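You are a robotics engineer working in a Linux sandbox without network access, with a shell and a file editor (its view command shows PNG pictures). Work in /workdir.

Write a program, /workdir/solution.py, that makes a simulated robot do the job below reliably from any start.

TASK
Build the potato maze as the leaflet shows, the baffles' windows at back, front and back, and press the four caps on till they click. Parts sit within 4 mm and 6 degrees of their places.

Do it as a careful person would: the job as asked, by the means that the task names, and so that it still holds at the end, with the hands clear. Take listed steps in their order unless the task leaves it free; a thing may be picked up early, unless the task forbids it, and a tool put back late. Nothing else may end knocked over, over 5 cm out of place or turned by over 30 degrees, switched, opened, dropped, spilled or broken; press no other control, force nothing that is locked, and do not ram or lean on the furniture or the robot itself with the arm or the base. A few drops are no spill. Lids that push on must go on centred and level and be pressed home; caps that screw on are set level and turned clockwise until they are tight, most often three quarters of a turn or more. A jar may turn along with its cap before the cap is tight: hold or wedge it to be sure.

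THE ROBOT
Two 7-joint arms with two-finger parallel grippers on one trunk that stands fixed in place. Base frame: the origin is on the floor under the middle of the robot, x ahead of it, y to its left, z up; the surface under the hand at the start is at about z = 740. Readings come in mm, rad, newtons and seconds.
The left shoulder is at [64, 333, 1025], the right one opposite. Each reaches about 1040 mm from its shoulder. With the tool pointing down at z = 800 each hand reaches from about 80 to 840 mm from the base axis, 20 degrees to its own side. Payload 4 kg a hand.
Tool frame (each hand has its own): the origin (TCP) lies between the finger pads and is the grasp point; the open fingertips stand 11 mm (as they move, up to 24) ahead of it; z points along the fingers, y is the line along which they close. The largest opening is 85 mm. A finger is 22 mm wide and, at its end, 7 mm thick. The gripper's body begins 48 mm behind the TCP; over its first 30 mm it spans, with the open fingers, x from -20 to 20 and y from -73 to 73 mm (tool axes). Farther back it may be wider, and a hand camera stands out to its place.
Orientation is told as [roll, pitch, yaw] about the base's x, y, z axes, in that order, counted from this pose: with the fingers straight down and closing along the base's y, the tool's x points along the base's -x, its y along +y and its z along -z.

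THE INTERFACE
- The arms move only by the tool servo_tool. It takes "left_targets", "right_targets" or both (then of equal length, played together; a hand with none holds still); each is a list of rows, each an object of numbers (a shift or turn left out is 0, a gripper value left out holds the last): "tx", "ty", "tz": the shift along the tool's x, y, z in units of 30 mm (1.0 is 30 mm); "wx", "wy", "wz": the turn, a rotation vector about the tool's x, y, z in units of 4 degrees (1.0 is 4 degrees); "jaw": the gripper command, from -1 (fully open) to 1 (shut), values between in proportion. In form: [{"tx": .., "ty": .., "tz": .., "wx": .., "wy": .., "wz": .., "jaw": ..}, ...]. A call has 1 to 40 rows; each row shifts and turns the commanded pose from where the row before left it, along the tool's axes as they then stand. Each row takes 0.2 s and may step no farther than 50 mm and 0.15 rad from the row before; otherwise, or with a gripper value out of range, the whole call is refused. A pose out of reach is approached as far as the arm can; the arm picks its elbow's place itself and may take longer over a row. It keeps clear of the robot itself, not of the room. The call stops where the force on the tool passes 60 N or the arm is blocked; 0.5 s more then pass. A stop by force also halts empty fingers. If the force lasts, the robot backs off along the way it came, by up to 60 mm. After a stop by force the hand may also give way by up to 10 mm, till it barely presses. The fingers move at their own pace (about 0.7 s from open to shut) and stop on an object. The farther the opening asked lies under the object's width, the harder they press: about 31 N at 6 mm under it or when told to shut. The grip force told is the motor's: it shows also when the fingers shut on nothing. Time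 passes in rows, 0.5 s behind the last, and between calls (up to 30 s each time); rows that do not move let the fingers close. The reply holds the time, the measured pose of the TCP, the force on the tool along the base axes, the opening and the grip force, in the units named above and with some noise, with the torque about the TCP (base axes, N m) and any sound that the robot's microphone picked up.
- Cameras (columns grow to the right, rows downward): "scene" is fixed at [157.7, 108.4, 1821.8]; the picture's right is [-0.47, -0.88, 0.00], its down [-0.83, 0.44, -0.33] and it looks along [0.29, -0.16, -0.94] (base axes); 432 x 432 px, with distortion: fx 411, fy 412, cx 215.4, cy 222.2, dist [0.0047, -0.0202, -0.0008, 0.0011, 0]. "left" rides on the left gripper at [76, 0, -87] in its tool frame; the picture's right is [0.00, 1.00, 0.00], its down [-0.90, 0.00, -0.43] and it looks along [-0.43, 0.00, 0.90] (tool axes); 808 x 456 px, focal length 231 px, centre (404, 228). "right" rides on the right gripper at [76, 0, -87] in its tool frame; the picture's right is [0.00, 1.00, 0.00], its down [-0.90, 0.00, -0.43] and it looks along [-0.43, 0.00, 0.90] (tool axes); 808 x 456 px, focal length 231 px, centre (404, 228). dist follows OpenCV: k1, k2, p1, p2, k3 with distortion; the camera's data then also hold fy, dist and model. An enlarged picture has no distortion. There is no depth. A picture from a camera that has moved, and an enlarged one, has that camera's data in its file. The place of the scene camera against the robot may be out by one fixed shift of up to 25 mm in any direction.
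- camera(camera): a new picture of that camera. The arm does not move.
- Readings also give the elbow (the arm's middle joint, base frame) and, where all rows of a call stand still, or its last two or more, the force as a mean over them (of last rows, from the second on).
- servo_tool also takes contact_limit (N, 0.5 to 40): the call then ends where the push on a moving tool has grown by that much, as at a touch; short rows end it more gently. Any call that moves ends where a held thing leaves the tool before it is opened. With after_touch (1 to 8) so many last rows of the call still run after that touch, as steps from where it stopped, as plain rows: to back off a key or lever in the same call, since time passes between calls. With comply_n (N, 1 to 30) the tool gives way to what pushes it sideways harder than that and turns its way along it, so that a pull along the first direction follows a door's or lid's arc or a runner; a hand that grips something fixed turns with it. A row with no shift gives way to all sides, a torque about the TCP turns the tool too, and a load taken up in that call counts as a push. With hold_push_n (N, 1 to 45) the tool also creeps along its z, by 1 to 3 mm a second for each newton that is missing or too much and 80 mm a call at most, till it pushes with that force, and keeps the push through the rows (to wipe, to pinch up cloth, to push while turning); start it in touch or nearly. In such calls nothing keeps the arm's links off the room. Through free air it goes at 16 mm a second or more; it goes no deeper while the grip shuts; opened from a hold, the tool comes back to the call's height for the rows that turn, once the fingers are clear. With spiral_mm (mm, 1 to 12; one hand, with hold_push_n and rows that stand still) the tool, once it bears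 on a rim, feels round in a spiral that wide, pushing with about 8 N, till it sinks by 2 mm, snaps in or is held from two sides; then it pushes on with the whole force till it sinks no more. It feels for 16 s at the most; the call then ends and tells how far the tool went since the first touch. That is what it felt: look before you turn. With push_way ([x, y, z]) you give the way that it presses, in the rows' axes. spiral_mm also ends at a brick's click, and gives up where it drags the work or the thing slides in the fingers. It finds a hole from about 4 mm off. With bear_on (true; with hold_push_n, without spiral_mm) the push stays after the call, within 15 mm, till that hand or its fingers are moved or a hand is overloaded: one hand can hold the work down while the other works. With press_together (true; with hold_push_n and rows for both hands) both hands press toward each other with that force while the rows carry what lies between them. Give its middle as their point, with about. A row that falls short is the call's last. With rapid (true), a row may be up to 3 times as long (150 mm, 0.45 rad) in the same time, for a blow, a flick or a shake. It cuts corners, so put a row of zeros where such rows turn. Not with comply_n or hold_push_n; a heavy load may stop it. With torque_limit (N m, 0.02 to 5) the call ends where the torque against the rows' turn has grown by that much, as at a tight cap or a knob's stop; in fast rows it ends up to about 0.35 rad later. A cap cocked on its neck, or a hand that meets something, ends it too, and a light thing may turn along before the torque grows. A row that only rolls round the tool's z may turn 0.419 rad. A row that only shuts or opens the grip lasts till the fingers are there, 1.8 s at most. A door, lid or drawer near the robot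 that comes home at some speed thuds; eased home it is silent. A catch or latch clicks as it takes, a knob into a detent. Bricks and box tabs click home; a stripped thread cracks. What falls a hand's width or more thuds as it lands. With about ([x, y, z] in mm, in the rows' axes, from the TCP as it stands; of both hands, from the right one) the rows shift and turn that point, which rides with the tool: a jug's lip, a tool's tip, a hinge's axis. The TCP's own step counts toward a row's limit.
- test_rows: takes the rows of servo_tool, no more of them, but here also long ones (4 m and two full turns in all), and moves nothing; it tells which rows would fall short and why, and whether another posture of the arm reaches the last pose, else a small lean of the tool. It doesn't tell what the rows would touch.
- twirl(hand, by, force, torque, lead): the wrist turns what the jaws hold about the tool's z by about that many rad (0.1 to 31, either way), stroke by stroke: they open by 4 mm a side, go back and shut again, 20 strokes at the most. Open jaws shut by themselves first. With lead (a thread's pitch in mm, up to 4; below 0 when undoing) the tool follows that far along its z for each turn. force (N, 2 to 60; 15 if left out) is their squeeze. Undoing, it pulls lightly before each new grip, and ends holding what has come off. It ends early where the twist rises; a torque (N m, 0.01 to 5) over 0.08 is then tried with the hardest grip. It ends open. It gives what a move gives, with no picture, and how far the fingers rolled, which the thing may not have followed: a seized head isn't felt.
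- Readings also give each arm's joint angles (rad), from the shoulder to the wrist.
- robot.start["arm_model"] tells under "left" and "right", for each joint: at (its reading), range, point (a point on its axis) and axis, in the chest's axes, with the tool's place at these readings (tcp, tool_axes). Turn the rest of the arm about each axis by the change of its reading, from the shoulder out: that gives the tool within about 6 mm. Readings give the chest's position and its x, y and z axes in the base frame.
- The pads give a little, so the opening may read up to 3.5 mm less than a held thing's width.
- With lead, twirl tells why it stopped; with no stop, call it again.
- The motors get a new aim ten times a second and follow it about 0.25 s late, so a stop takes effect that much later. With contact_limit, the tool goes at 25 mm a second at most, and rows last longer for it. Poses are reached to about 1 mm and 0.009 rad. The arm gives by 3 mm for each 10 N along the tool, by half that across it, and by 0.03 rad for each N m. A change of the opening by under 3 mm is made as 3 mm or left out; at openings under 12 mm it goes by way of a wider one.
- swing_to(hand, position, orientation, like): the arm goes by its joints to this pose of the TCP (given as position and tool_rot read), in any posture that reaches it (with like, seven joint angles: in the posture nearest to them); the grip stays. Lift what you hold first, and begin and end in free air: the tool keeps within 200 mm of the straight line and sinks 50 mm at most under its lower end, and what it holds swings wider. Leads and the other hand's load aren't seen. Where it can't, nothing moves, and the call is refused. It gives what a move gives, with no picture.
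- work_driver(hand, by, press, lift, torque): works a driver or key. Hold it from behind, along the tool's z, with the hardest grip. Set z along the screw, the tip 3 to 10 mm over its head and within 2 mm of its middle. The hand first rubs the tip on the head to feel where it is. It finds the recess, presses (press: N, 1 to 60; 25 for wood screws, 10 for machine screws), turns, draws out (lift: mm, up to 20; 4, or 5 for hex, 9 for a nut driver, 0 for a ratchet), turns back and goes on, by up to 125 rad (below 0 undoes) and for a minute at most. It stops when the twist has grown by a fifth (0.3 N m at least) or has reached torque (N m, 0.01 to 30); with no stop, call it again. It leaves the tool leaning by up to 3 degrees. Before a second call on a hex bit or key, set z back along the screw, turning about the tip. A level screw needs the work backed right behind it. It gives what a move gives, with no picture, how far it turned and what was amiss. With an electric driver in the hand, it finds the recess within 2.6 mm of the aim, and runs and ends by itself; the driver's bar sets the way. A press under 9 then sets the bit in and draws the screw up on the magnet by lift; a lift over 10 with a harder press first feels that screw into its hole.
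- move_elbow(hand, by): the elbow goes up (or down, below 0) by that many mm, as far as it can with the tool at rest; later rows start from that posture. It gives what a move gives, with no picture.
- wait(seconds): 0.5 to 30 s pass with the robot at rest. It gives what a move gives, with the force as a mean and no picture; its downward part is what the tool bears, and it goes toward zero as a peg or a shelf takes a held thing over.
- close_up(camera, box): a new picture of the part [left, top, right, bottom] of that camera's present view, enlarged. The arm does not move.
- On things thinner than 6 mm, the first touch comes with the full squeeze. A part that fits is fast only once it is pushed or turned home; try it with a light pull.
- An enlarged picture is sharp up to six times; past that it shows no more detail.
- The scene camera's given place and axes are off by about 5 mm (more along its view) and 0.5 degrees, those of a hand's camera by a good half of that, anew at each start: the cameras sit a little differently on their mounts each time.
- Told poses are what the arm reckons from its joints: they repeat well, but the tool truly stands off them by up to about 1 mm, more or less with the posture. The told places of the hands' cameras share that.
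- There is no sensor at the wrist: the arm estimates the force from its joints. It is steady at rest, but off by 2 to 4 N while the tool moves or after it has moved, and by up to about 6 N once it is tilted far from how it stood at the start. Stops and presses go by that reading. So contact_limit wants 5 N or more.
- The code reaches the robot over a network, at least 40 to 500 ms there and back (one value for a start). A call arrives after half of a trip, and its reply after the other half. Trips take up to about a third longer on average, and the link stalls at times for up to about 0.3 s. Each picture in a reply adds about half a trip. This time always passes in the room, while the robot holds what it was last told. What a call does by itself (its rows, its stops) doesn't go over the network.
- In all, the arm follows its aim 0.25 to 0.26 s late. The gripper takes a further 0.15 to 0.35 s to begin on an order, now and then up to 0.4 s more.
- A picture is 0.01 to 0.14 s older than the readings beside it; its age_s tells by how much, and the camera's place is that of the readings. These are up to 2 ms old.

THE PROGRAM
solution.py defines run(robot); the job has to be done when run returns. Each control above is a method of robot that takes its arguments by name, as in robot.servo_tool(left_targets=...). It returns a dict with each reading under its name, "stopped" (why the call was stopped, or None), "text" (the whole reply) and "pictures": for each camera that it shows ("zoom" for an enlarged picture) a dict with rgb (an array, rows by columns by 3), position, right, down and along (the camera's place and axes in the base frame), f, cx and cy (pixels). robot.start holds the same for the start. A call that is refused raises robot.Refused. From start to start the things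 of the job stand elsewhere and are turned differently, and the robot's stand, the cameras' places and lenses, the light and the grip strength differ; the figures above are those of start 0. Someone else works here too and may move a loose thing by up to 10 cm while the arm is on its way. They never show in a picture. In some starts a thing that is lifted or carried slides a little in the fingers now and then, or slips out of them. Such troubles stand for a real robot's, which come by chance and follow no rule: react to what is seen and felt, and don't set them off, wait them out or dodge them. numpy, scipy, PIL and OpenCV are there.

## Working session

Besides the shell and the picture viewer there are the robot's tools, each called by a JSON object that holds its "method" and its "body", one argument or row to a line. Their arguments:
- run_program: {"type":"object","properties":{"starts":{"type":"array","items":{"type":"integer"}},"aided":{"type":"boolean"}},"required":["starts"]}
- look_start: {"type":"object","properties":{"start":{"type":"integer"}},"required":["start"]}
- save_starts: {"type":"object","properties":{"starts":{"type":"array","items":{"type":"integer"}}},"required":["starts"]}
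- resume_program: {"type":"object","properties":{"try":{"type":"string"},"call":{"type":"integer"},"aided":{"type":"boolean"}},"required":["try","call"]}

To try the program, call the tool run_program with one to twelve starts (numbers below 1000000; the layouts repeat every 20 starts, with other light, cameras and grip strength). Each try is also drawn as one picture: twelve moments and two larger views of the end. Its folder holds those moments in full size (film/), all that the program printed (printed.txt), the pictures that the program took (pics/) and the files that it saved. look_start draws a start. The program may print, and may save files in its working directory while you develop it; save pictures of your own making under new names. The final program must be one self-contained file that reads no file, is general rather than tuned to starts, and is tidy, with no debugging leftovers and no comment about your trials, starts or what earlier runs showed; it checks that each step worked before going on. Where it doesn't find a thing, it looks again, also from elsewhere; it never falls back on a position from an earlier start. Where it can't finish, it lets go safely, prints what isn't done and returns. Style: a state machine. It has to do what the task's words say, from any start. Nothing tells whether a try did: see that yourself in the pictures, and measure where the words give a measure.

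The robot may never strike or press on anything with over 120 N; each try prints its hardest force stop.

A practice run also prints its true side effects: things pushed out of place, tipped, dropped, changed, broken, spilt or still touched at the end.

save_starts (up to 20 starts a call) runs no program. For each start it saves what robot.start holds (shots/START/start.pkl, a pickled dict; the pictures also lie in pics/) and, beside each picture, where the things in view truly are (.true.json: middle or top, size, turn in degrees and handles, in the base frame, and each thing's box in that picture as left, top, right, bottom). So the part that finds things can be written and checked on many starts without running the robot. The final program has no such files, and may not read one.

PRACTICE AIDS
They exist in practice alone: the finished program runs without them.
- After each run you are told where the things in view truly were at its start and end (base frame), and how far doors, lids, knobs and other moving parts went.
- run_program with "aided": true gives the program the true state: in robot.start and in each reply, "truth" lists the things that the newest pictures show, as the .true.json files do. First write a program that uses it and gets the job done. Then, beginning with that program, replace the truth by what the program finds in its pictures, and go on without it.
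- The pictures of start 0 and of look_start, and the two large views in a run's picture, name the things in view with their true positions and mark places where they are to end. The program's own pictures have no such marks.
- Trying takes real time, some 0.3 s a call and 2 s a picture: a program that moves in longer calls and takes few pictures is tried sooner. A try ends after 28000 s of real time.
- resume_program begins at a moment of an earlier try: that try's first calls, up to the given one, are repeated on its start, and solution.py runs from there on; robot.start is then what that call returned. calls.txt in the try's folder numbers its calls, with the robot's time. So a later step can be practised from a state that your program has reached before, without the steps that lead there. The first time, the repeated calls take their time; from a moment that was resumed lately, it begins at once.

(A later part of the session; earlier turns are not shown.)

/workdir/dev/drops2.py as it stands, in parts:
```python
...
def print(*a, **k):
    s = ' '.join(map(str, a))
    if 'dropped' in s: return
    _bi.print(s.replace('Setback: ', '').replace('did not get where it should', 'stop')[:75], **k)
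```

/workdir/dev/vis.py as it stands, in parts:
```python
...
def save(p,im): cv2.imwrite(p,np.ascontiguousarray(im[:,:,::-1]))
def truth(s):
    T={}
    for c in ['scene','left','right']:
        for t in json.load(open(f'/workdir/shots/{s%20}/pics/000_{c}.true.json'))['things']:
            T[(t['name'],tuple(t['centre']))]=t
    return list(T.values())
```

{"method": "run_program", "body": {
  "starts": [140,141,142,143,144,145,146,147,148,149,150,151]
}}

```text
start 140: the program ran to its end; ended at 761 s after 464 calls; force stops 0; side effects: none; picture: runs/037_start140/film.png
truly, at the start (base frame, mm): maze base middle [420.0, -50.0, 752.0], turned -162.0 degrees; window wall middle [348.0, 235.0, 791.0], turned -78.0 degrees; black baffle middle [387.0, 244.0, 798.0], turned -78.0 degrees; black baffle middle [426.0, 252.0, 798.0], turned -78.0 degrees; black baffle middle [466.0, 260.0, 798.0], turned -78.0 degrees; short wall middle [505.0, 269.0, 791.0], turned -78.0 degrees; clear pane middle [544.0, 277.0, 791.0], turned -78.0 degrees; long wall middle [583.0, 285.0, 791.0], turned -78.0 degrees; corner post middle [459.0, -303.0, 811.0], turned -97.0 degrees; corner post middle [453.0, -356.0, 811.0], turned -97.0 degrees; corner post middle [447.0, -410.0, 811.0], turned -97.0 degrees; corner post middle [440.0, -464.0, 811.0], turned -97.0 degrees; clay pot middle [380.0, -290.0, 762.0], turned -97.0 degrees; seed potato middle [372.0, -362.0, 772.0], turned -97.0 degrees; maze lid middle [559.0, -396.0, 757.0], turned -97.0 degrees; post cap middle [392.0, -422.0, 752.0], turned 83.0 degrees
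truly, at the end (base frame, mm): maze base middle [420.0, -50.0, 752.0], turned -162.0 degrees; window wall middle [321.0, -83.0, 808.0], turned -72.0 degrees; black baffle middle [440.0, -44.0, 801.0], turned -72.0 degrees; black baffle middle [401.0, -56.0, 801.0], turned 108.0 degrees; black baffle middle [358.0, -70.0, 801.0], turned -72.0 degrees; short wall middle [521.0, -19.0, 808.0], turned -73.0 degrees; clear pane middle [406.0, -3.0, 809.0], turned 18.0 degrees; long wall middle [436.0, -98.0, 809.0], turned 18.0 degrees; corner post middle [535.0, -66.0, 809.0], turned -72.0 degrees; corner post middle [335.0, -130.0, 809.0], turned -162.0 degrees; corner post middle [305.0, -34.0, 809.0], turned 18.0 degrees; corner post middle [505.0, 30.0, 809.0], turned -162.0 degrees; clay pot middle [478.0, -32.0, 776.0], turned -154.0 degrees; seed potato middle [479.0, -31.0, 812.0], turned -137.0 degrees; maze lid middle [420.0, -50.0, 868.0], turned 18.0 degrees; post cap middle [535.0, -66.0, 868.0], turned 161.0 degrees
The potato maze is built.

start 141: the program ran to its end; ended at 893 s after 505 calls; force stops 0; side effects: none; picture: runs/037_start141/film.png
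truly, at the start (base frame, mm): maze base middle [609.0, 85.0, 752.0], turned -89.0 degrees; window wall middle [459.0, 388.0, 791.0], turned -84.0 degrees; black baffle middle [499.0, 393.0, 798.0], turned -84.0 degrees; black baffle middle [539.0, 397.0, 798.0], turned -84.0 degrees; black baffle middle [578.0, 402.0, 798.0], turned -84.0 degrees; short wall middle [618.0, 406.0, 791.0], turned -84.0 degrees; clear pane middle [658.0, 411.0, 791.0], turned -84.0 degrees; long wall middle [698.0, 415.0, 791.0], turned -84.0 degrees; corner post middle [530.0, -214.0, 811.0], turned -82.0 degrees; corner post middle [537.0, -268.0, 811.0], turned -82.0 degrees; corner post middle [544.0, -321.0, 811.0], turned -82.0 degrees; corner post middle [552.0, -375.0, 811.0], turned -82.0 degrees; clay pot middle [450.0, -221.0, 762.0], turned -82.0 degrees; seed potato middle [460.0, -293.0, 772.0], turned -82.0 degrees; maze lid middle [650.0, -280.0, 757.0], turned -82.0 degrees; post cap middle [494.0, -346.0, 752.0], turned 98.0 degrees
truly, at the end (base frame, mm): maze base middle [610.0, 85.0, 752.0], turned -89.0 degrees; window wall middle [613.0, -20.0, 808.0], turned -179.0 degrees; black baffle middle [610.0, 99.0, 801.0], turned 1.0 degrees; black baffle middle [611.0, 58.0, 801.0], turned -179.0 degrees; black baffle middle [611.0, 24.0, 801.0], turned 1.0 degrees; short wall middle [609.0, 189.0, 808.0], turned -179.0 degrees; clear pane middle [560.0, 84.0, 809.0], turned 91.0 degrees; long wall middle [660.0, 86.0, 809.0], turned 91.0 degrees; corner post middle [658.0, 190.0, 809.0], turned -89.0 degrees; corner post middle [662.0, -19.0, 809.0], turned -179.0 degrees; corner post middle [562.0, -21.0, 809.0], turned 91.0 degrees; corner post middle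 [558.0, 189.0, 809.0], turned 1.0 degrees; clay pot middle [608.0, 146.0, 776.0], turned 24.0 degrees; seed potato middle [609.0, 146.0, 812.0], turned -127.0 degrees; maze lid middle [610.0, 84.0, 868.0], turned -89.0 degrees; post cap middle [657.0, 190.0, 868.0], turned 69.0 degrees
The potato maze is built.

start 142: the program ran to its end; ended at 841 s after 483 calls; force stops 0; side effects: none; picture: runs/037_start142/film.png
truly, at the start (base frame, mm): maze base middle [486.0, 36.0, 752.0], turned -32.0 degrees; window wall middle [353.0, 292.0, 791.0], turned -72.0 degrees; black baffle middle [390.0, 305.0, 798.0], turned -72.0 degrees; black baffle middle [428.0, 317.0, 798.0], turned -72.0 degrees; black baffle middle [466.0, 330.0, 798.0], turned -72.0 degrees; short wall middle [504.0, 342.0, 791.0], turned -72.0 degrees; clear pane middle [542.0, 355.0, 791.0], turned -72.0 degrees; long wall middle [580.0, 368.0, 791.0], turned -72.0 degrees; corner post middle [424.0, -193.0, 811.0], turned -94.0 degrees; corner post middle [420.0, -246.0, 811.0], turned -94.0 degrees; corner post middle [416.0, -300.0, 811.0], turned -94.0 degrees; corner post middle [411.0, -354.0, 811.0], turned -94.0 degrees; clay pot middle [345.0, -182.0, 762.0], turned -94.0 degrees; seed potato middle [339.0, -255.0, 772.0], turned -94.0 degrees; maze lid middle [527.0, -282.0, 757.0], turned -94.0 degrees; post cap middle [361.0, -314.0, 752.0], turned 86.0 degrees
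truly, at the end (base frame, mm): maze base middle [486.0, 36.0, 752.0], turned -32.0 degrees; window wall middle [576.0, -18.0, 808.0], turned -121.0 degrees; black baffle middle [468.0, 47.0, 801.0], turned 58.0 degrees; black baffle middle [503.0, 25.0, 801.0], turned -122.0 degrees; black baffle middle [541.0, 2.0, 801.0], turned 58.0 degrees; short wall middle [396.0, 90.0, 809.0], turned -121.0 degrees; clear pane middle [460.0, -7.0, 809.0], turned -31.0 degrees; long wall middle [513.0, 78.0, 809.0], turned -31.0 degrees; corner post middle [422.0, 133.0, 809.0], turned 149.0 degrees; corner post middle [602.0, 24.0, 809.0], turned -32.0 degrees; corner post middle [549.0, -62.0, 809.0], turned -32.0 degrees; corner post middle [370.0, 48.0, 809.0], turned -32.0 degrees; clay pot middle [435.0, 67.0, 776.0], turned 9.0 degrees; seed potato middle [434.0, 67.0, 812.0], turned -6.0 degrees; maze lid middle [487.0, 35.0, 868.0], turned -32.0 degrees; post cap middle [423.0, 133.0, 868.0], turned 85.0 degrees
Setback: the cap 3 has gone from under the hand.
The potato maze is built.

start 143: the program ran to its end; ended at 769 s after 468 calls; force stops 0; side effects: none; picture: runs/037_start143/film.png
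truly, at the start (base frame, mm): maze base middle [456.0, 10.0, 752.0], turned 110.0 degrees; window wall middle [422.0, 354.0, 791.0], turned -86.0 degrees; black baffle middle [461.0, 357.0, 798.0], turned -86.0 degrees; black baffle middle [501.0, 359.0, 798.0], turned -86.0 degrees; black baffle middle [541.0, 362.0, 798.0], turned -86.0 degrees; short wall middle [581.0, 365.0, 791.0], turned -86.0 degrees; clear pane middle [621.0, 367.0, 791.0], turned -86.0 degrees; long wall middle [661.0, 370.0, 791.0], turned -86.0 degrees; corner post middle [493.0, -237.0, 811.0], turned -84.0 degrees; corner post middle [499.0, -291.0, 811.0], turned -84.0 degrees; corner post middle [505.0, -344.0, 811.0], turned -84.0 degrees; corner post middle [511.0, -398.0, 811.0], turned -84.0 degrees; clay pot middle [413.0, -241.0, 762.0], turned -84.0 degrees; seed potato middle [421.0, -314.0, 772.0], turned -84.0 degrees; maze lid middle [611.0, -306.0, 757.0], turned -84.0 degrees; post cap middle [454.0, -368.0, 752.0], turned 96.0 degrees
truly, at the end (base frame, mm): maze base middle [456.0, 10.0, 752.0], turned 110.0 degrees; window wall middle [421.0, 109.0, 808.0], turned -160.0 degrees; black baffle middle [463.0, -7.0, 801.0], turned -160.0 degrees; black baffle middle [449.0, 32.0, 801.0], turned 20.0 degrees; black baffle middle [435.0, 69.0, 801.0], turned -160.0 degrees; short wall middle [493.0, -88.0, 808.0], turned -160.0 degrees; clear pane middle [504.0, 27.0, 809.0], turned -70.0 degrees; long wall middle [410.0, -8.0, 809.0], turned -70.0 degrees; corner post middle [446.0, -105.0, 809.0], turned -160.0 degrees; corner post middle [373.0, 92.0, 809.0], turned -70.0 degrees; corner post middle [467.0, 126.0, 809.0], turned -70.0 degrees; corner post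 middle [539.0, -71.0, 809.0], turned 20.0 degrees; clay pot middle [478.0, -47.0, 776.0], turned -64.0 degrees; seed potato middle [477.0, -46.0, 812.0], turned -94.0 degrees; maze lid middle [455.0, 10.0, 867.0], turned -70.0 degrees; post cap middle [467.0, 126.0, 868.0], turned 72.0 degrees
The potato maze is built.

start 144: the program ran to its end; ended at 924 s after 501 calls; force stops 0; side effects: none; picture: runs/037_start144/film.png
truly, at the start (base frame, mm): maze base middle [535.0, 107.0, 752.0], turned 8.0 degrees; window wall middle [407.0, 358.0, 791.0], turned -97.0 degrees; black baffle middle [447.0, 353.0, 798.0], turned -97.0 degrees; black baffle middle [487.0, 348.0, 798.0], turned -97.0 degrees; black baffle middle [526.0, 343.0, 798.0], turned -97.0 degrees; short wall middle [566.0, 338.0, 791.0], turned -97.0 degrees; clear pane middle [606.0, 334.0, 791.0], turned -97.0 degrees; long wall middle [646.0, 329.0, 791.0], turned -97.0 degrees; corner post middle [496.0, -150.0, 811.0], turned -81.0 degrees; corner post middle [505.0, -203.0, 811.0], turned -81.0 degrees; corner post middle [513.0, -256.0, 811.0], turned -81.0 degrees; corner post middle [522.0, -310.0, 811.0], turned -81.0 degrees; clay pot middle [416.0, -159.0, 762.0], turned -81.0 degrees; seed potato middle [428.0, -231.0, 772.0], turned -81.0 degrees; maze lid middle [617.0, -212.0, 757.0], turned -81.0 degrees; post cap middle [464.0, -283.0, 752.0], turned 99.0 degrees
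truly, at the end (base frame, mm): maze base middle [535.0, 107.0, 752.0], turned 8.0 degrees; window wall middle [639.0, 121.0, 808.0], turned 98.0 degrees; black baffle middle [517.0, 104.0, 801.0], turned 98.0 degrees; black baffle middle [560.0, 110.0, 801.0], turned -82.0 degrees; black baffle middle [597.0, 115.0, 801.0], turned 98.0 degrees; short wall middle [431.0, 92.0, 808.0], turned 98.0 degrees; clear pane middle [542.0, 57.0, 809.0], turned -172.0 degrees; long wall middle [529.0, 156.0, 809.0], turned -172.0 degrees; corner post middle [425.0, 142.0, 809.0], turned -172.0 degrees; corner post middle [632.0, 171.0, 809.0], turned 8.0 degrees; corner post middle [646.0, 72.0, 809.0], turned -172.0 degrees; corner post middle [438.0, 43.0, 809.0], turned -82.0 degrees; clay pot middle [476.0, 99.0, 776.0], turned -118.0 degrees; seed potato middle [476.0, 99.0, 812.0], turned -133.0 degrees; maze lid middle [535.0, 107.0, 867.0], turned 7.0 degrees; post cap middle [425.0, 142.0, 868.0], turned 62.0 degrees
The potato maze is built.

start 145: the program ran to its end; ended at 940 s after 479 calls; force stops 0; side effects: none; picture: runs/037_start145/film.png
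truly, at the start (base frame, mm): maze base middle [416.0, 31.0, 752.0], turned 48.0 degrees; window wall middle [328.0, 365.0, 791.0], turned -88.0 degrees; black baffle middle [368.0, 367.0, 798.0], turned -88.0 degrees; black baffle middle [408.0, 369.0, 798.0], turned -88.0 degrees; black baffle middle [448.0, 371.0, 798.0], turned -88.0 degrees; short wall middle [488.0, 372.0, 791.0], turned -88.0 degrees; clear pane middle [528.0, 374.0, 791.0], turned -88.0 degrees; long wall middle [568.0, 376.0, 791.0], turned -88.0 degrees; corner post middle [425.0, -215.0, 811.0], turned -96.0 degrees; corner post middle [419.0, -268.0, 811.0], turned -96.0 degrees; corner post middle [414.0, -322.0, 811.0], turned -96.0 degrees; corner post middle [408.0, -376.0, 811.0], turned -96.0 degrees; clay pot middle [346.0, -202.0, 762.0], turned -96.0 degrees; seed potato middle [338.0, -275.0, 772.0], turned -96.0 degrees; maze lid middle [526.0, -306.0, 757.0], turned -96.0 degrees; post cap middle [359.0, -334.0, 752.0], turned 84.0 degrees
truly, at the end (base frame, mm): maze base middle [416.0, 31.0, 752.0], turned 48.0 degrees; window wall middle [486.0, 108.0, 808.0], turned 139.0 degrees; black baffle middle [401.0, 15.0, 801.0], turned 138.0 degrees; black baffle middle [433.0, 49.0, 801.0], turned -42.0 degrees; black baffle middle [461.0, 81.0, 801.0], turned 138.0 degrees; short wall middle [347.0, -48.0, 809.0], turned 139.0 degrees; long wall middle [379.0, 64.0, 809.0], turned -132.0 degrees; corner post middle [309.0, -14.0, 809.0], turned -132.0 degrees; corner post middle [448.0, 142.0, 809.0], turned -132.0 degrees; corner post middle [523.0, 76.0, 809.0], turned -132.0 degrees; corner post middle [383.0, -81.0, 809.0], turned -42.0 degrees; clay pot middle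 [376.0, -14.0, 776.0], turned 33.0 degrees; seed potato middle [375.0, -15.0, 812.0], turned 9.0 degrees; maze lid middle [415.0, 31.0, 868.0], turned -131.0 degrees; post cap middle [309.0, -14.0, 868.0], turned 118.0 degrees; post cap middle [384.0, -80.0, 868.0], turned -78.0 degrees
The potato maze is built.

start 146: the program ran to its end; ended at 901 s after 479 calls; force stops 0; side effects: none; picture: runs/037_start146/film.png
truly, at the start (base frame, mm): maze base middle [428.0, 20.0, 752.0], turned 153.0 degrees; window wall middle [389.0, 364.0, 791.0], turned -70.0 degrees; black baffle middle [426.0, 378.0, 798.0], turned -70.0 degrees; black baffle middle [464.0, 391.0, 798.0], turned -70.0 degrees; black baffle middle [502.0, 405.0, 798.0], turned -70.0 degrees; short wall middle [540.0, 418.0, 791.0], turned -70.0 degrees; clear pane middle [577.0, 432.0, 791.0], turned -70.0 degrees; long wall middle [615.0, 445.0, 791.0], turned -70.0 degrees; corner post middle [444.0, -245.0, 811.0], turned -80.0 degrees; corner post middle [453.0, -298.0, 811.0], turned -80.0 degrees; corner post middle [463.0, -351.0, 811.0], turned -80.0 degrees; corner post middle [472.0, -404.0, 811.0], turned -80.0 degrees; clay pot middle [365.0, -255.0, 762.0], turned -80.0 degrees; seed potato middle [377.0, -327.0, 772.0], turned -80.0 degrees; maze lid middle [566.0, -305.0, 757.0], turned -80.0 degrees; post cap middle [414.0, -378.0, 752.0], turned 100.0 degrees
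truly, at the end (base frame, mm): maze base middle [428.0, 19.0, 752.0], turned 153.0 degrees; window wall middle [334.0, 67.0, 809.0], turned -117.0 degrees; black baffle middle [441.0, 13.0, 801.0], turned -117.0 degrees; black baffle middle [405.0, 31.0, 801.0], turned 63.0 degrees; black baffle middle [368.0, 50.0, 801.0], turned -117.0 degrees; short wall middle [522.0, -28.0, 808.0], turned -117.0 degrees; clear pane middle [452.0, 64.0, 809.0], turned -27.0 degrees; long wall middle [407.0, -25.0, 809.0], turned -27.0 degrees; corner post middle [499.0, -73.0, 809.0], turned -117.0 degrees; corner post middle [311.0, 23.0, 809.0], turned -27.0 degrees; corner post middle [357.0, 112.0, 809.0], turned -27.0 degrees; corner post middle [544.0, 16.0, 809.0], turned -27.0 degrees; clay pot middle [483.0, -9.0, 776.0], turned -32.0 degrees; seed potato middle [482.0, -8.0, 812.0], turned -120.0 degrees; maze lid middle [428.0, 21.0, 868.0], turned -27.0 degrees; post cap middle [499.0, -73.0, 868.0], turned -47.0 degrees
The potato maze is built.

start 147: the program ran to its end; ended at 825 s after 479 calls; force stops 0; side effects: none; picture: runs/037_start147/film.png
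truly, at the start (base frame, mm): maze base middle [454.0, 59.0, 752.0], turned -14.0 degrees; window wall middle [375.0, 365.0, 791.0], turned -99.0 degrees; black baffle middle [414.0, 358.0, 798.0], turned -99.0 degrees; black baffle middle [453.0, 352.0, 798.0], turned -99.0 degrees; black baffle middle [493.0, 345.0, 798.0], turned -99.0 degrees; short wall middle [533.0, 339.0, 791.0], turned -99.0 degrees; clear pane middle [572.0, 333.0, 791.0], turned -99.0 degrees; long wall middle [612.0, 326.0, 791.0], turned -99.0 degrees; corner post middle [437.0, -151.0, 811.0], turned -86.0 degrees; corner post middle [441.0, -205.0, 811.0], turned -86.0 degrees; corner post middle [445.0, -259.0, 811.0], turned -86.0 degrees; corner post middle [448.0, -313.0, 811.0], turned -86.0 degrees; clay pot middle [357.0, -152.0, 762.0], turned -86.0 degrees; seed potato middle [362.0, -225.0, 772.0], turned -86.0 degrees; maze lid middle [552.0, -224.0, 757.0], turned -86.0 degrees; post cap middle [393.0, -280.0, 752.0], turned 94.0 degrees
truly, at the end (base frame, mm): maze base middle [454.0, 59.0, 752.0], turned -14.0 degrees; window wall middle [557.0, 35.0, 808.0], turned 77.0 degrees; black baffle middle [439.0, 63.0, 801.0], turned 76.0 degrees; black baffle middle [474.0, 54.0, 801.0], turned -104.0 degrees; black baffle middle [517.0, 44.0, 801.0], turned 76.0 degrees; short wall middle [352.0, 85.0, 808.0], turned 77.0 degrees; clear pane middle [443.0, 10.0, 809.0], turned 166.0 degrees; long wall middle [466.0, 108.0, 809.0], turned 166.0 degrees; corner post middle [364.0, 133.0, 809.0], turned 166.0 degrees; corner post middle [568.0, 83.0, 809.0], turned 166.0 degrees; corner post middle [545.0, -14.0, 809.0], turned -14.0 degrees; corner post middle [341.0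, 35.0, 809.0], turned -104.0 degrees; clay pot middle [395.0, 74.0, 776.0], turned -55.0 degrees; seed potato middle [396.0, 73.0, 812.0], turned -11.0 degrees; maze lid middle [455.0, 60.0, 867.0], turned -14.0 degrees; post cap middle [545.0, -14.0, 868.0], turned 169.0 degrees
Setback: the cap 4 has gone from under the hand.
The potato maze is built.

start 148: the program ran to its end; ended at 842 s after 501 calls; force stops 0; side effects: none; picture: runs/037_start148/film.png
truly, at the start (base frame, mm): maze base middle [496.0, 55.0, 752.0], turned -4.0 degrees; window wall middle [463.0, 296.0, 791.0], turned -78.0 degrees; black baffle middle [502.0, 304.0, 798.0], turned -78.0 degrees; black baffle middle [541.0, 313.0, 798.0], turned -78.0 degrees; black baffle middle [580.0, 321.0, 798.0], turned -78.0 degrees; short wall middle [619.0, 329.0, 791.0], turned -78.0 degrees; clear pane middle [658.0, 337.0, 791.0], turned -78.0 degrees; long wall middle [698.0, 345.0, 791.0], turned -78.0 degrees; corner post middle [531.0, -165.0, 811.0], turned -88.0 degrees; corner post middle [533.0, -219.0, 811.0], turned -88.0 degrees; corner post middle [535.0, -273.0, 811.0], turned -88.0 degrees; corner post middle [537.0, -327.0, 811.0], turned -88.0 degrees; clay pot middle [451.0, -164.0, 762.0], turned -88.0 degrees; seed potato middle [454.0, -237.0, 772.0], turned -88.0 degrees; maze lid middle [644.0, -242.0, 757.0], turned -88.0 degrees; post cap middle [483.0, -293.0, 752.0], turned 92.0 degrees
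truly, at the end (base frame, mm): maze base middle [496.0, 55.0, 752.0], turned -4.0 degrees; window wall middle [601.0, 49.0, 808.0], turned -94.0 degrees; black baffle middle [475.0, 56.0, 801.0], turned 86.0 degrees; black baffle middle [516.0, 54.0, 801.0], turned -94.0 degrees; black baffle middle [557.0, 50.0, 801.0], turned 86.0 degrees; short wall middle [391.0, 62.0, 808.0], turned -94.0 degrees; clear pane middle [493.0, 5.0, 809.0], turned -4.0 degrees; long wall middle [501.0, 105.0, 809.0], turned -4.0 degrees; corner post middle [395.0, 112.0, 809.0], turned 176.0 degrees; corner post middle [604.0, 98.0, 809.0], turned 176.0 degrees; corner post middle [597.0, -2.0, 809.0], turned 176.0 degrees; corner post middle [388.0, 13.0, 809.0], turned -94.0 degrees; clay pot middle [436.0, 60.0, 776.0], turned -109.0 degrees; seed potato middle [436.0, 60.0, 812.0], turned -138.0 degrees; maze lid middle [496.0, 55.0, 867.0], turned -4.0 degrees; post cap middle [395.0, 112.0, 868.0], turned 75.0 degrees
The potato maze is built.

start 149: the program ran to its end; ended at 792 s after 489 calls; force stops 0; side effects: none; picture: runs/037_start149/film.png
truly, at the start (base frame, mm): maze base middle [452.0, 182.0, 752.0], turned -77.0 degrees; window wall middle [298.0, 497.0, 791.0], turned -93.0 degrees; black baffle middle [338.0, 495.0, 798.0], turned -93.0 degrees; black baffle middle [378.0, 492.0, 798.0], turned -93.0 degrees; black baffle middle [418.0, 490.0, 798.0], turned -93.0 degrees; short wall middle [458.0, 488.0, 791.0], turned -93.0 degrees; clear pane middle [498.0, 485.0, 791.0], turned -93.0 degrees; long wall middle [538.0, 483.0, 791.0], turned -93.0 degrees; corner post middle [399.0, -72.0, 811.0], turned -82.0 degrees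; corner post middle [406.0, -126.0, 811.0], turned -82.0 degrees; corner post middle [413.0, -179.0, 811.0], turned -82.0 degrees; corner post middle [421.0, -233.0, 811.0], turned -82.0 degrees; clay pot middle [319.0, -79.0, 762.0], turned -82.0 degrees; seed potato middle [329.0, -151.0, 772.0], turned -82.0 degrees; maze lid middle [519.0, -138.0, 757.0], turned -82.0 degrees; post cap middle [363.0, -204.0, 752.0], turned 98.0 degrees
truly, at the end (base frame, mm): maze base middle [452.0, 182.0, 752.0], turned -77.0 degrees; window wall middle [476.0, 80.0, 808.0], turned -167.0 degrees; black baffle middle [449.0, 196.0, 801.0], turned 13.0 degrees; black baffle middle [457.0, 159.0, 801.0], turned -167.0 degrees; black baffle middle [467.0, 119.0, 801.0], turned 13.0 degrees; short wall middle [430.0, 285.0, 808.0], turned -167.0 degrees; clear pane middle [403.0, 171.0, 809.0], turned 103.0 degrees; long wall middle [500.0, 193.0, 809.0], turned 103.0 degrees; corner post middle [477.0, 295.0, 809.0], turned -77.0 degrees; corner post middle [524.0, 91.0, 809.0], turned -77.0 degrees; corner post middle [426.0, 68.0, 809.0], turned -77.0 degrees; corner post middle [380.0, 273.0, 809.0], turned -167.0 degrees; clay pot middle [438.0, 241.0, 776.0], turned -10.0 degrees; seed potato middle [438.0, 241.0, 812.0], turned -25.0 degrees; maze lid middle [451.0, 182.0, 868.0], turned -77.0 degrees; post cap middle [477.0, 295.0, 868.0], turned 38.0 degrees
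Setback: the cap 2 has gone from under the hand.
The potato maze is built.

start 150: the program ran to its end; ended at 912 s after 497 calls; force stops 0; side effects: none; picture: runs/037_start150/film.png
truly, at the start (base frame, mm): maze base middle [444.0, 53.0, 752.0], turned 106.0 degrees; window wall middle [295.0, 332.0, 791.0], turned -81.0 degrees; black baffle middle [334.0, 338.0, 798.0], turned -81.0 degrees; black baffle middle [374.0, 344.0, 798.0], turned -81.0 degrees; black baffle middle [413.0, 350.0, 798.0], turned -81.0 degrees; short wall middle [453.0, 357.0, 791.0], turned -81.0 degrees; clear pane middle [493.0, 363.0, 791.0], turned -81.0 degrees; long wall middle [532.0, 369.0, 791.0], turned -81.0 degrees; corner post middle [367.0, -187.0, 811.0], turned -87.0 degrees; corner post middle [370.0, -241.0, 811.0], turned -87.0 degrees; corner post middle [373.0, -295.0, 811.0], turned -87.0 degrees; corner post middle [376.0, -349.0, 811.0], turned -87.0 degrees; clay pot middle [287.0, -188.0, 762.0], turned -87.0 degrees; seed potato middle [291.0, -261.0, 772.0], turned -87.0 degrees; maze lid middle [481.0, -262.0, 757.0], turned -87.0 degrees; post cap middle [321.0, -316.0, 752.0], turned 93.0 degrees
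truly, at the end (base frame, mm): maze base middle [444.0, 53.0, 752.0], turned 106.0 degrees; window wall middle [417.0, 154.0, 808.0], turned -164.0 degrees; black baffle middle [449.0, 38.0, 801.0], turned -164.0 degrees; black baffle middle [438.0, 75.0, 801.0], turned 15.0 degrees; black baffle middle [428.0, 111.0, 801.0], turned -164.0 degrees; short wall middle [473.0, -49.0, 808.0], turned -164.0 degrees; clear pane middle [493.0, 66.0, 809.0], turned -74.0 degrees; long wall middle [397.0, 39.0, 809.0], turned -74.0 degrees; corner post middle [424.0, -62.0, 809.0], turned -164.0 degrees; corner post middle [368.0, 140.0, 809.0], turned 106.0 degrees; corner post middle [464.0, 167.0, 809.0], turned 106.0 degrees; corner post middle [521.0, -35.0, 809.0], turned 16.0 degrees; clay pot middle [461.0, -5.0, 776.0], turned 48.0 degrees; seed potato middle [462.0, -8.0, 812.0], turned 34.0 degrees; maze lid middle [445.0, 53.0, 867.0], turned -74.0 degrees; post cap middle [425.0, -62.0, 868.0], turned 139.0 degrees
Setback: the cap 2 has gone from under the hand.
The potato maze is built.

start 151: the program ran to its end; ended at 810 s after 478 calls; force stops 0; side effects: none; picture: runs/037_start151/film.png
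truly, at the start (base frame, mm): maze base middle [498.0, -23.0, 752.0], turned -66.0 degrees; window wall middle [459.0, 411.0, 791.0], turned -115.0 degrees; black baffle middle [495.0, 395.0, 798.0], turned -115.0 degrees; black baffle middle [532.0, 378.0, 798.0], turned -115.0 degrees; black baffle middle [568.0, 361.0, 798.0], turned -115.0 degrees; short wall middle [604.0, 345.0, 791.0], turned -115.0 degrees; clear pane middle [641.0, 328.0, 791.0], turned -115.0 degrees; long wall middle [677.0, 311.0, 791.0], turned -115.0 degrees; corner post middle [525.0, -315.0, 811.0], turned -91.0 degrees; corner post middle [524.0, -369.0, 811.0], turned -91.0 degrees; corner post middle [523.0, -423.0, 811.0], turned -91.0 degrees; corner post middle [521.0, -477.0, 811.0], turned -91.0 degrees; clay pot middle [446.0, -309.0, 762.0], turned -91.0 degrees; seed potato middle [444.0, -382.0, 772.0], turned -91.0 degrees; maze lid middle [633.0, -399.0, 757.0], turned -91.0 degrees; post cap middle [469.0, -439.0, 752.0], turned 89.0 degrees
truly, at the end (base frame, mm): maze base middle [498.0, -23.0, 752.0], turned -65.0 degrees; window wall middle [542.0, -118.0, 808.0], turned -156.0 degrees; black baffle middle [489.0, -4.0, 801.0], turned 25.0 degrees; black baffle middle [508.0, -44.0, 801.0], turned -155.0 degrees; black baffle middle [523.0, -79.0, 801.0], turned 25.0 degrees; short wall middle [454.0, 72.0, 808.0], turned -155.0 degrees; clear pane middle [452.0, -44.0, 809.0], turned 115.0 degrees; long wall middle [544.0, -3.0, 809.0], turned 115.0 degrees; corner post middle [500.0, 93.0, 809.0], turned 115.0 degrees; corner post middle [587.0, -98.0, 809.0], turned 114.0 degrees; corner post middle [496.0, -139.0, 809.0], turned 114.0 degrees; corner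 post middle [409.0, 52.0, 809.0], turned -66.0 degrees; clay pot middle [473.0, 33.0, 776.0], turned -141.0 degrees; seed potato middle [472.0, 32.0, 812.0], turned -19.0 degrees; maze lid middle [497.0, -24.0, 867.0], turned -66.0 degrees; post cap middle [500.0, 93.0, 868.0], turned 83.0 degrees
The potato maze is built.
```

```bash
cd /workdir; ls runs/037_start142; head -5 runs/037_start142/calls.txt | cut -c1-200; tail -3 runs/037_start142/calls.txt | cut -c1-200; grep -c snap runs/037_start14*/calls.txt; cat dev/final.py | head -30; python3 - <<'E'
from PIL import Image
import glob
ims=[Image.open(f).crop((0,600,1280,1000)) for f in sorted(glob.glob('/workdir/runs/037_*/film.png'))]
print(Image.open('/workdir/runs/037_start142/film.png').size, Image.open(sorted(glob.glob('/workdir/runs/037_start142/film/*'))[-1]).size)
E
```

```text
calls.txt
film
film.png
pics
printed.txt
solution.py
1 8.6 s move_elbow
2 14.8 s servo_tool
3 16.9 s servo_tool
4 17.0 s close_up
5 20.8 s servo_tool
481 835.8 s servo_tool
482 837.1 s servo_tool
483 840.7 s servo_tool
runs/037_start140/calls.txt:0
runs/037_start141/calls.txt:0
runs/037_start142/calls.txt:0
runs/037_start143/calls.txt:0
runs/037_start144/calls.txt:0
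runs/037_start145/calls.txt:0
runs/037_start146/calls.txt:0
runs/037_start147/calls.txt:0
runs/037_start148/calls.txt:0
runs/037_start149/calls.txt:0
"""errors of the parts against their places, from the last truth of an aided run"""
import sys,json,numpy as np
N={'black baffle':[(-18,0,37),(23,0,37),(64,0,37)],'corner post':[(-105,50,45),(105,50,45),(105,-50,45),(-105,-50,45)],'window wall':[(105,0,44.5)],'short wall':[(-105,0,44.5)],
   'long wall':[(0,50,44.5)],'clear pane':[(0,-50,44.5)],'maze lid':[(0,0,104.5)],'post cap':[(-105,50,103.5),(105,50,103.5),(105,-50,103.5),(-105,-50,103.5)],'clay pot':[(-60.6,0,12.5)],'seed potato':[(-60.6,0,48)]}
for R in sys.argv[1:]:
    T=[json.loads(l) for l in open(R+'/truth.jsonl')]
    if not T: continue
    last={}
    for n,th in T:
        b=[t for t in th if t['name']=='maze base']
        if not b: continue
        b=b[0]; a=np.radians(b['yaw']); M=np.array([[np.cos(a),np.sin(a),0],[-np.sin(a),np.cos(a),0],[0,0,1]])
        for t in th:
            if t['name'] in N:
                p=M@(np.array(t['centre'])-[*b['centre'][:2],764]); d=[p-np.array(q) for q in N[t['name']]]; k=int(np.argmin([np.linalg.norm(x) for x in d]))
                if np.linalg.norm(d[k])<8: last.setdefault((t['name'],k),[]).append((n,d[k],t['tilt'],(t['yaw']-b['yaw']+180)%360-180))
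    out=[]
    for k in range(3):
        v=last.get(('black baffle',k))
        if v: out.append(f"b{k+1}: dx {np.mean([x[1][0] for x in v[-12:]]):+.1f} yaw {v[-1][3]:.0f} tilts {''.join(str(min(9,x[2])) for x in v[:8])}..{v[-1][2]}")
    worst=max(((np.linalg.norm(np.mean([x[1] for x in v[-6:]],0)),k) for k,v in last.items() if k[0]!='black baffle'))
    print(R[5:],' | '.join(out),f'| n {len(last)} worst other {worst[0]:.1f} {worst[1]}')
(1280, 1000) (640, 400)
```

```bash
cd /workdir && cat > dev/ends.py <<'E'
"""montage of the last zoom picture (last cap) and of the end view of each run"""
import sys,glob,json
from PIL import Image, ImageDraw
Rs=sorted(glob.glob(f'/workdir/runs/{sys.argv[1]}_*'))
M=Image.new('RGB',(4*400,((len(Rs)+3)//4)*300))
for k,R in enumerate(Rs):
    im=Image.open(sorted(glob.glob(R+'/film/*'))[-1]).convert('RGB'); w,h=im.size
    im=im.crop((w//2-110,h//2-60,w//2+90,h//2+90)).resize((400,300),Image.LANCZOS)
    ImageDraw.Draw(im).text((4,4),R.split('_start')[1],fill=(255,255,0)); M.paste(im,(k%4*400,k//4*300))
M.save('/workdir/v/a.png')
E
python3 dev/ends.py 037
```

```text
(no output)
```

View /workdir/v/a.png

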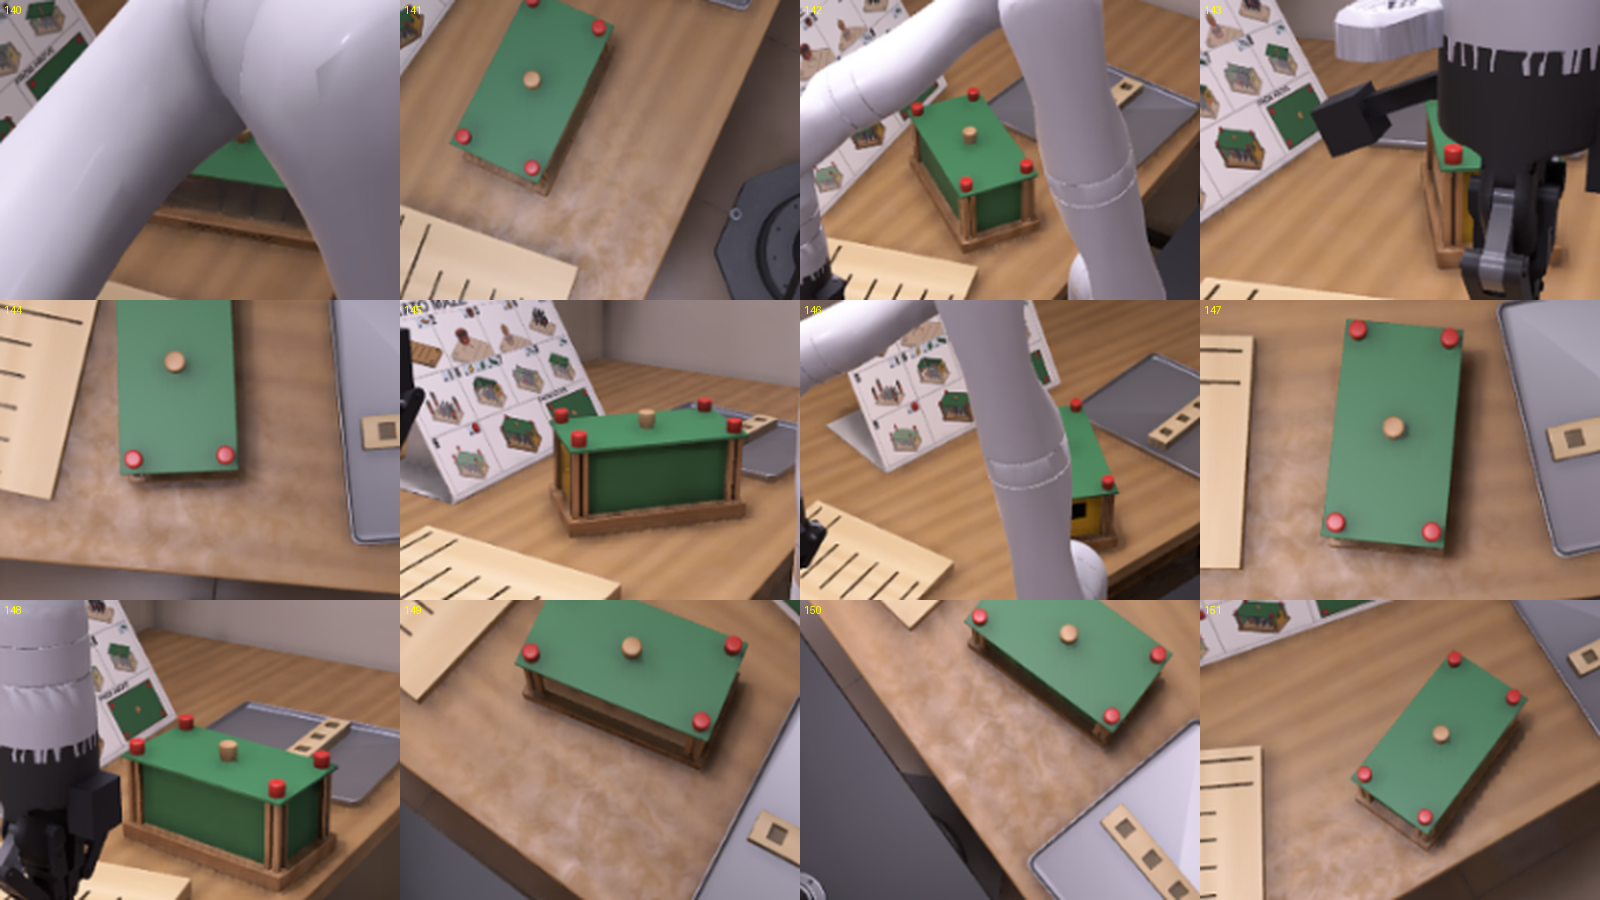

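View /workdir/runs/037_start145/film.png

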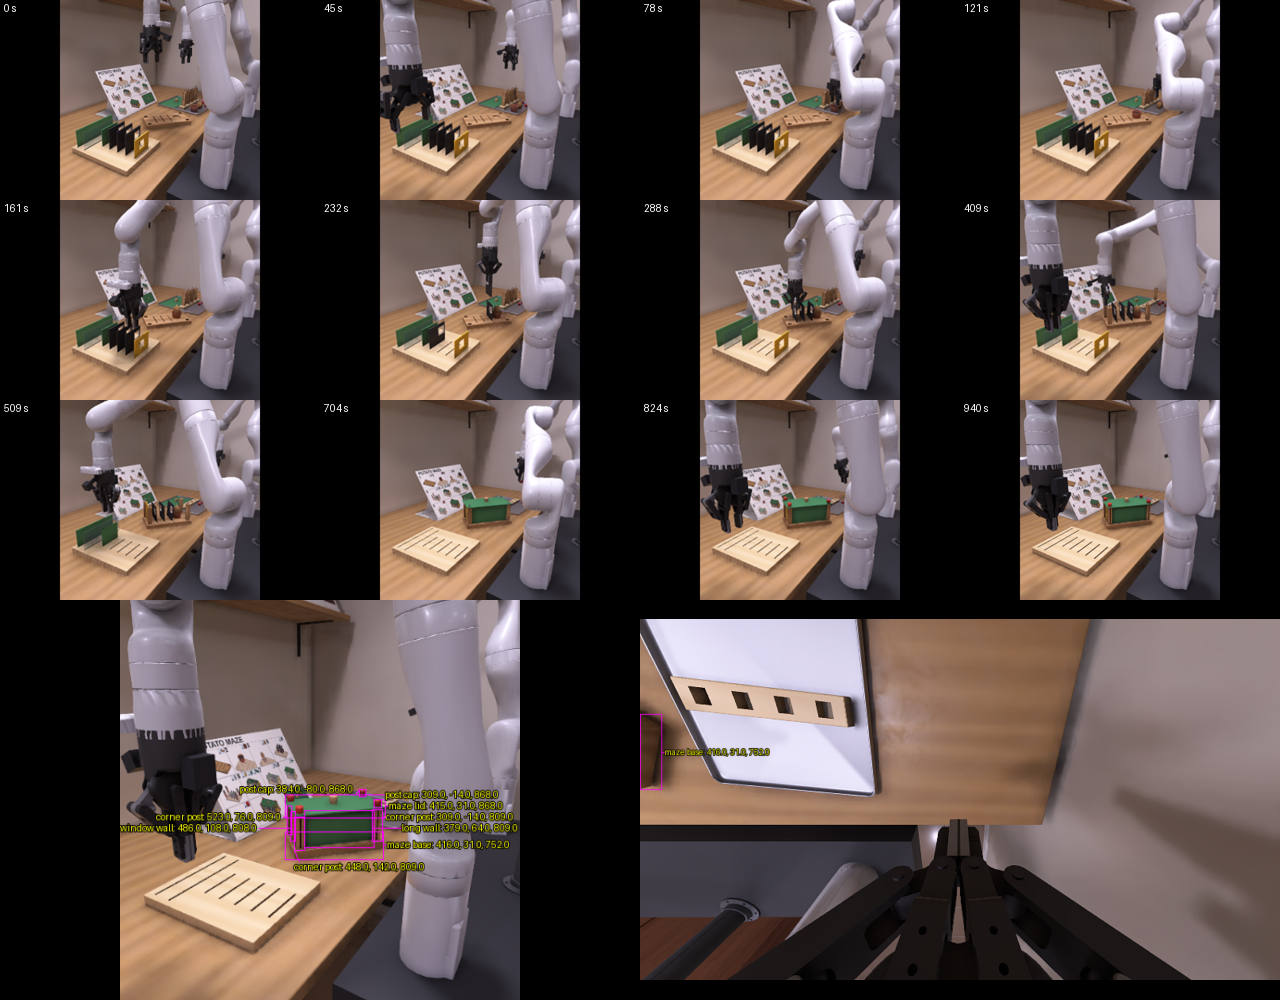

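```bash
cd /workdir && python3 dev/final.py runs/031_* runs/019_* | cut -c1-220; python3 - <<'E'
import json
T=[json.loads(l) for l in open('/workdir/runs/031_start120/truth.jsonl')]
print([t for t in T[-1][1] if 'baffle' in t['name']][:1], T[-1][1][0])
import glob
print(open(glob.glob('/workdir/shots/*/pics/*.true.json')[0]).read()[:900])
E
```

```text
031_start120 b1: dx -0.7 yaw 90 tilts 00000000..0 | b2: dx -1.8 yaw -90 tilts 00000002..2 | b3: dx -3.0 yaw 90 tilts 44444444..4 | n 15 worst other 1.6 ('clay pot', 0)
031_start121 b1: dx -2.0 yaw 90 tilts 22222222..3 | b2: dx +2.0 yaw -90 tilts 22222222..2 | b3: dx +0.0 yaw 90 tilts 00000000..0 | n 15 worst other 1.4 ('post cap', 1)
031_start122 b1: dx -0.0 yaw 90 tilts 11111111..0 | b2: dx -3.3 yaw -90 tilts 44444444..4 | b3: dx +0.7 yaw 90 tilts 00000000..0 | n 15 worst other 1.4 ('window wall', 0)
031_start123 b1: dx -2.6 yaw 90 tilts 44444444..4 | b2: dx +3.2 yaw -90 tilts 44444444..4 | b3: dx -0.1 yaw 90 tilts 00000000..0 | n 15 worst other 2.2 ('short wall', 0)
031_start124 b1: dx -0.2 yaw 90 tilts 00000000..0 | b2: dx -2.9 yaw -90 tilts 44444444..4 | b3: dx -3.5 yaw 90 tilts 44444444..4 | n 15 worst other 1.7 ('window wall', 0)
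031_start125 b1: dx -0.4 yaw 90 tilts 00000000..0 | b2: dx -3.9 yaw -90 tilts 44444444..4 | b3: dx -3.1 yaw 90 tilts 00000004..4 | n 15 worst other 2.2 ('short wall', 0)
031_start126 b1: dx -0.3 yaw 90 tilts 00000000..0 | b2: dx +1.1 yaw -90 tilts 22222222..2 | b3: dx -0.0 yaw 90 tilts 00000000..0 | n 15 worst other 1.6 ('maze lid', 0)
031_start127 b1: dx +0.5 yaw 90 tilts 00000000..0 | b2: dx -2.4 yaw -90 tilts 00000004..4 | b3: dx +2.0 yaw 90 tilts 22222222..2 | n 15 worst other 2.2 ('clear pane', 0)
031_start128 b1: dx -3.0 yaw 90 tilts 44444444..4 | b2: dx -3.0 yaw -90 tilts 22222222..4 | b3: dx +2.2 yaw 90 tilts 33333333..3 | n 8 worst other 1.5 ('seed potato', 0)
031_start129 b1: dx -2.4 yaw 90 tilts 33333333..4 | b2: dx +3.7 yaw -90 tilts 44444444..4 | b3: dx +2.7 yaw 90 tilts 22222223..4 | n 15 worst other 1.6 ('post cap', 3)
031_start130 b1: dx -0.9 yaw 90 tilts 00000000..0 | b2: dx -0.5 yaw -90 tilts 00000000..0 | b3: dx -1.9 yaw 90 tilts 11111111..2 | n 15 worst other 2.1 ('short wall', 0)
031_start131 b1: dx +0.1 yaw 90 tilts 00000000..0 | b2: dx -2.0 yaw -90 tilts 22222222..2 | b3: dx -2.4 yaw 90 tilts 33333333..3 | n 15 worst other 1.7 ('short wall', 0)
019_start23 b1: dx +0.6 yaw 90 tilts 00000000..0 | b2: dx +3.3 yaw -90 tilts 44444444..4 | b3: dx +2.8 yaw 90 tilts 33333333..3 | n 15 worst other 1.9 ('short wall', 0)
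019_start47 b1: dx -2.6 yaw 90 tilts 44444444..4 | b2: dx -2.4 yaw -90 tilts 44444444..4 | b3: dx -0.2 yaw 90 tilts 00000000..0 | n 15 worst other 1.5 ('corner post', 2)
019_start50 b1: dx -0.7 yaw 90 tilts 00000000..0 | b2: dx -3.6 yaw -90 tilts 44444444..4 | b3: dx -3.8 yaw 90 tilts 44444444..4 | n 15 worst other 1.9 ('clear pane', 0)
019_start60 b1: dx -2.9 yaw 90 tilts 44444444..4 | b2: dx -0.9 yaw -90 tilts 00000000..0 | b3: dx -3.3 yaw 90 tilts 44444444..4 | n 15 worst other 1.6 ('clear pane', 0)
019_start62 b1: dx +1.4 yaw 90 tilts 22222222..2 | b2: dx +0.0 yaw -90 tilts 00000000..0 | b3: dx -2.9 yaw 90 tilts 00000004..4 | n 15 worst other 4.7 ('seed potato', 0)
019_start63 b1: dx -2.6 yaw 90 tilts 22222222..3 | b2: dx +0.1 yaw -90 tilts 00000000..0 | b3: dx -1.4 yaw 90 tilts 22222222..2 | n 15 worst other 1.5 ('window wall', 0)
[{'name': 'black baffle', 'centre': [438.0, -45.0, 801.0], 'size': [90.0, 4.0, 102.0], 'yaw': -72.0, 'tilt': 0, 'foot_top_z': [750.0, 852.0]}] {'name': 'maze base', 'centre': [420.0, -50.0, 752.0], 'size': [244.0, 134.0, 24.0], 'yaw': -162.0, 'tilt': 0, 'foot_top_z': [740.0, 764.0]}
{"time_s": 0.0, "things": [{"name": "maze base", "centre": [456.0, 10.0, 752.0], "size": [244.0, 134.0, 24.0], "yaw": 110.0, "tilt": 0, "foot_top_z": [740.0, 764.0], "box": [242, 226, 304, 297]}, {"name": "window wall", "centre": [422.0, 354.0, 791.0], "size": [88.0, 4.0, 89.0], "yaw": -86.0, "tilt": 3, "foot_top_z": [747.0, 836.0], "box": [224, 317, 242, 378]}, {"name": "black baffle", "centre": [461.0, 357.0, 798.0], "size": [90.0, 4.0, 102.0], "yaw": -86.0, "tilt": 2, "foot_top_z": [747.0, 849.0], "box": [203, 306, 222, 373]}, {"name": "black baffle", "centre": [501.0, 359.0, 798.0], "size": [90.0, 4.0, 102.0], "yaw": -86.0, "tilt": 2, "foot_top_z": [747.0,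 849.0], "box": [183, 302, 202, 368]}, {"name": "black baffle", "centre": [541.0, 362.0, 798.0], "size": [90.0, 4.0, 102.0], "yaw": -86.0, "tilt": 2, "foot_top_z": [747.0, 849.0], "box": [162, 297, 183, 363]}, {"name": "short wall",Traceback (most recent call last):
  File "/workdir/dev/final.py", line 21, in <module>
    worst=max(((np.linalg.norm(np.mean([x[1] for x in v[-6:]],0)),k) for k,v in last.items() if k[0]!='black baffle'))
ValueError: max() iterable argument is empty
```

```bash
cd /workdir && cat runs/037_start142/printed.txt; for s in 142 147 149 150; do echo $s; ls runs/037_start$s/pics/*.png | sed 's/.*\///' | tail -42 | tr '\n' ' '; echo; done; grep -h SETBACK runs/031_*/log.txt | cut -c1-100 | sort | uniq -c
```

```text
Setback: the cap 3 has gone from under the hand.
The potato maze is built.
142
350_zoom.png 353_zoom.png 356_zoom.png 360_zoom.png 361_zoom.png 364_zoom.png 372_zoom.png 376_zoom.png 380_zoom.png 383_zoom.png 386_zoom.png 387_zoom.png 390_zoom.png 397_zoom.png 399_zoom.png 403_zoom.png 406_zoom.png 409_zoom.png 410_zoom.png 413_zoom.png 421_zoom.png 424_zoom.png 428_zoom.png 432_right.png 434_zoom.png 437_zoom.png 440_zoom.png 443_zoom.png 444_zoom.png 448_zoom.png 456_zoom.png 459_zoom.png 462_zoom.png 465_zoom.png 468_zoom.png 469_zoom.png 472_zoom.png 479_zoom.png 483_zoom.png 494_zoom.png 513_zoom.png 527_zoom.png 
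147
354_zoom.png 357_zoom.png 361_zoom.png 364_zoom.png 365_zoom.png 368_zoom.png 375_zoom.png 377_zoom.png 381_zoom.png 384_zoom.png 387_zoom.png 388_zoom.png 391_zoom.png 399_zoom.png 402_zoom.png 406_zoom.png 409_zoom.png 412_zoom.png 413_zoom.png 417_zoom.png 423_zoom.png 425_zoom.png 429_zoom.png 432_zoom.png 435_zoom.png 436_zoom.png 440_zoom.png 447_zoom.png 449_zoom.png 453_zoom.png 456_right.png 458_zoom.png 461_zoom.png 464_zoom.png 467_zoom.png 468_zoom.png 471_zoom.png 478_zoom.png 482_zoom.png 491_zoom.png 506_zoom.png 519_zoom.png 
149
363_zoom.png 367_zoom.png 370_zoom.png 373_zoom.png 374_zoom.png 377_zoom.png 384_zoom.png 388_zoom.png 391_zoom.png 394_zoom.png 397_zoom.png 398_zoom.png 402_zoom.png 409_zoom.png 412_zoom.png 415_zoom.png 419_right.png 422_zoom.png 426_zoom.png 429_zoom.png 432_zoom.png 433_zoom.png 437_zoom.png 445_zoom.png 448_zoom.png 452_zoom.png 455_zoom.png 458_zoom.png 459_zoom.png 462_zoom.png 469_zoom.png 471_zoom.png 474_zoom.png 477_zoom.png 481_zoom.png 482_zoom.png 485_zoom.png 491_zoom.png 494_zoom.png 504_zoom.png 518_zoom.png 529_zoom.png 
150
373_zoom.png 376_zoom.png 379_zoom.png 383_zoom.png 384_zoom.png 387_zoom.png 393_zoom.png 396_zoom.png 400_zoom.png 403_zoom.png 406_zoom.png 407_zoom.png 410_zoom.png 417_zoom.png 419_zoom.png 423_zoom.png 427_right.png 430_zoom.png 433_zoom.png 436_zoom.png 440_zoom.png 441_zoom.png 444_zoom.png 451_zoom.png 454_zoom.png 457_zoom.png 460_zoom.png 465_zoom.png 466_zoom.png 469_zoom.png 475_zoom.png 478_zoom.png 481_zoom.png 484_zoom.png 488_zoom.png 489_zoom.png 492_zoom.png 499_zoom.png 503_zoom.png 515_zoom.png 526_zoom.png 539_zoom.png 
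      1 !! SETBACK the cap 2 has gone from under the hand
      9 !! SETBACK the post 4 has not gone into its seat
```

```bash
cd /workdir && python3 - <<'E'
from PIL import Image, ImageDraw
import glob
rows=[(142,(424,428,432,434,437)),(147,(449,453,456,458,461)),(149,(412,415,419,422,426)),(150,(419,423,427,430,433))]
M=Image.new('RGB',(5*320,4*181))
for r,(s,ns) in enumerate(rows):
    for c,n in enumerate(ns):
        im=Image.open(glob.glob(f'runs/037_start{s}/pics/{n}_*.png')[0]).convert('RGB').resize((320,181),Image.LANCZOS)
        ImageDraw.Draw(im).text((3,3),f'{s} #{n}',fill=(255,255,0)); M.paste(im,(c*320,r*181))
M.save('v/a.png')
E
```

```text
(no output)
```

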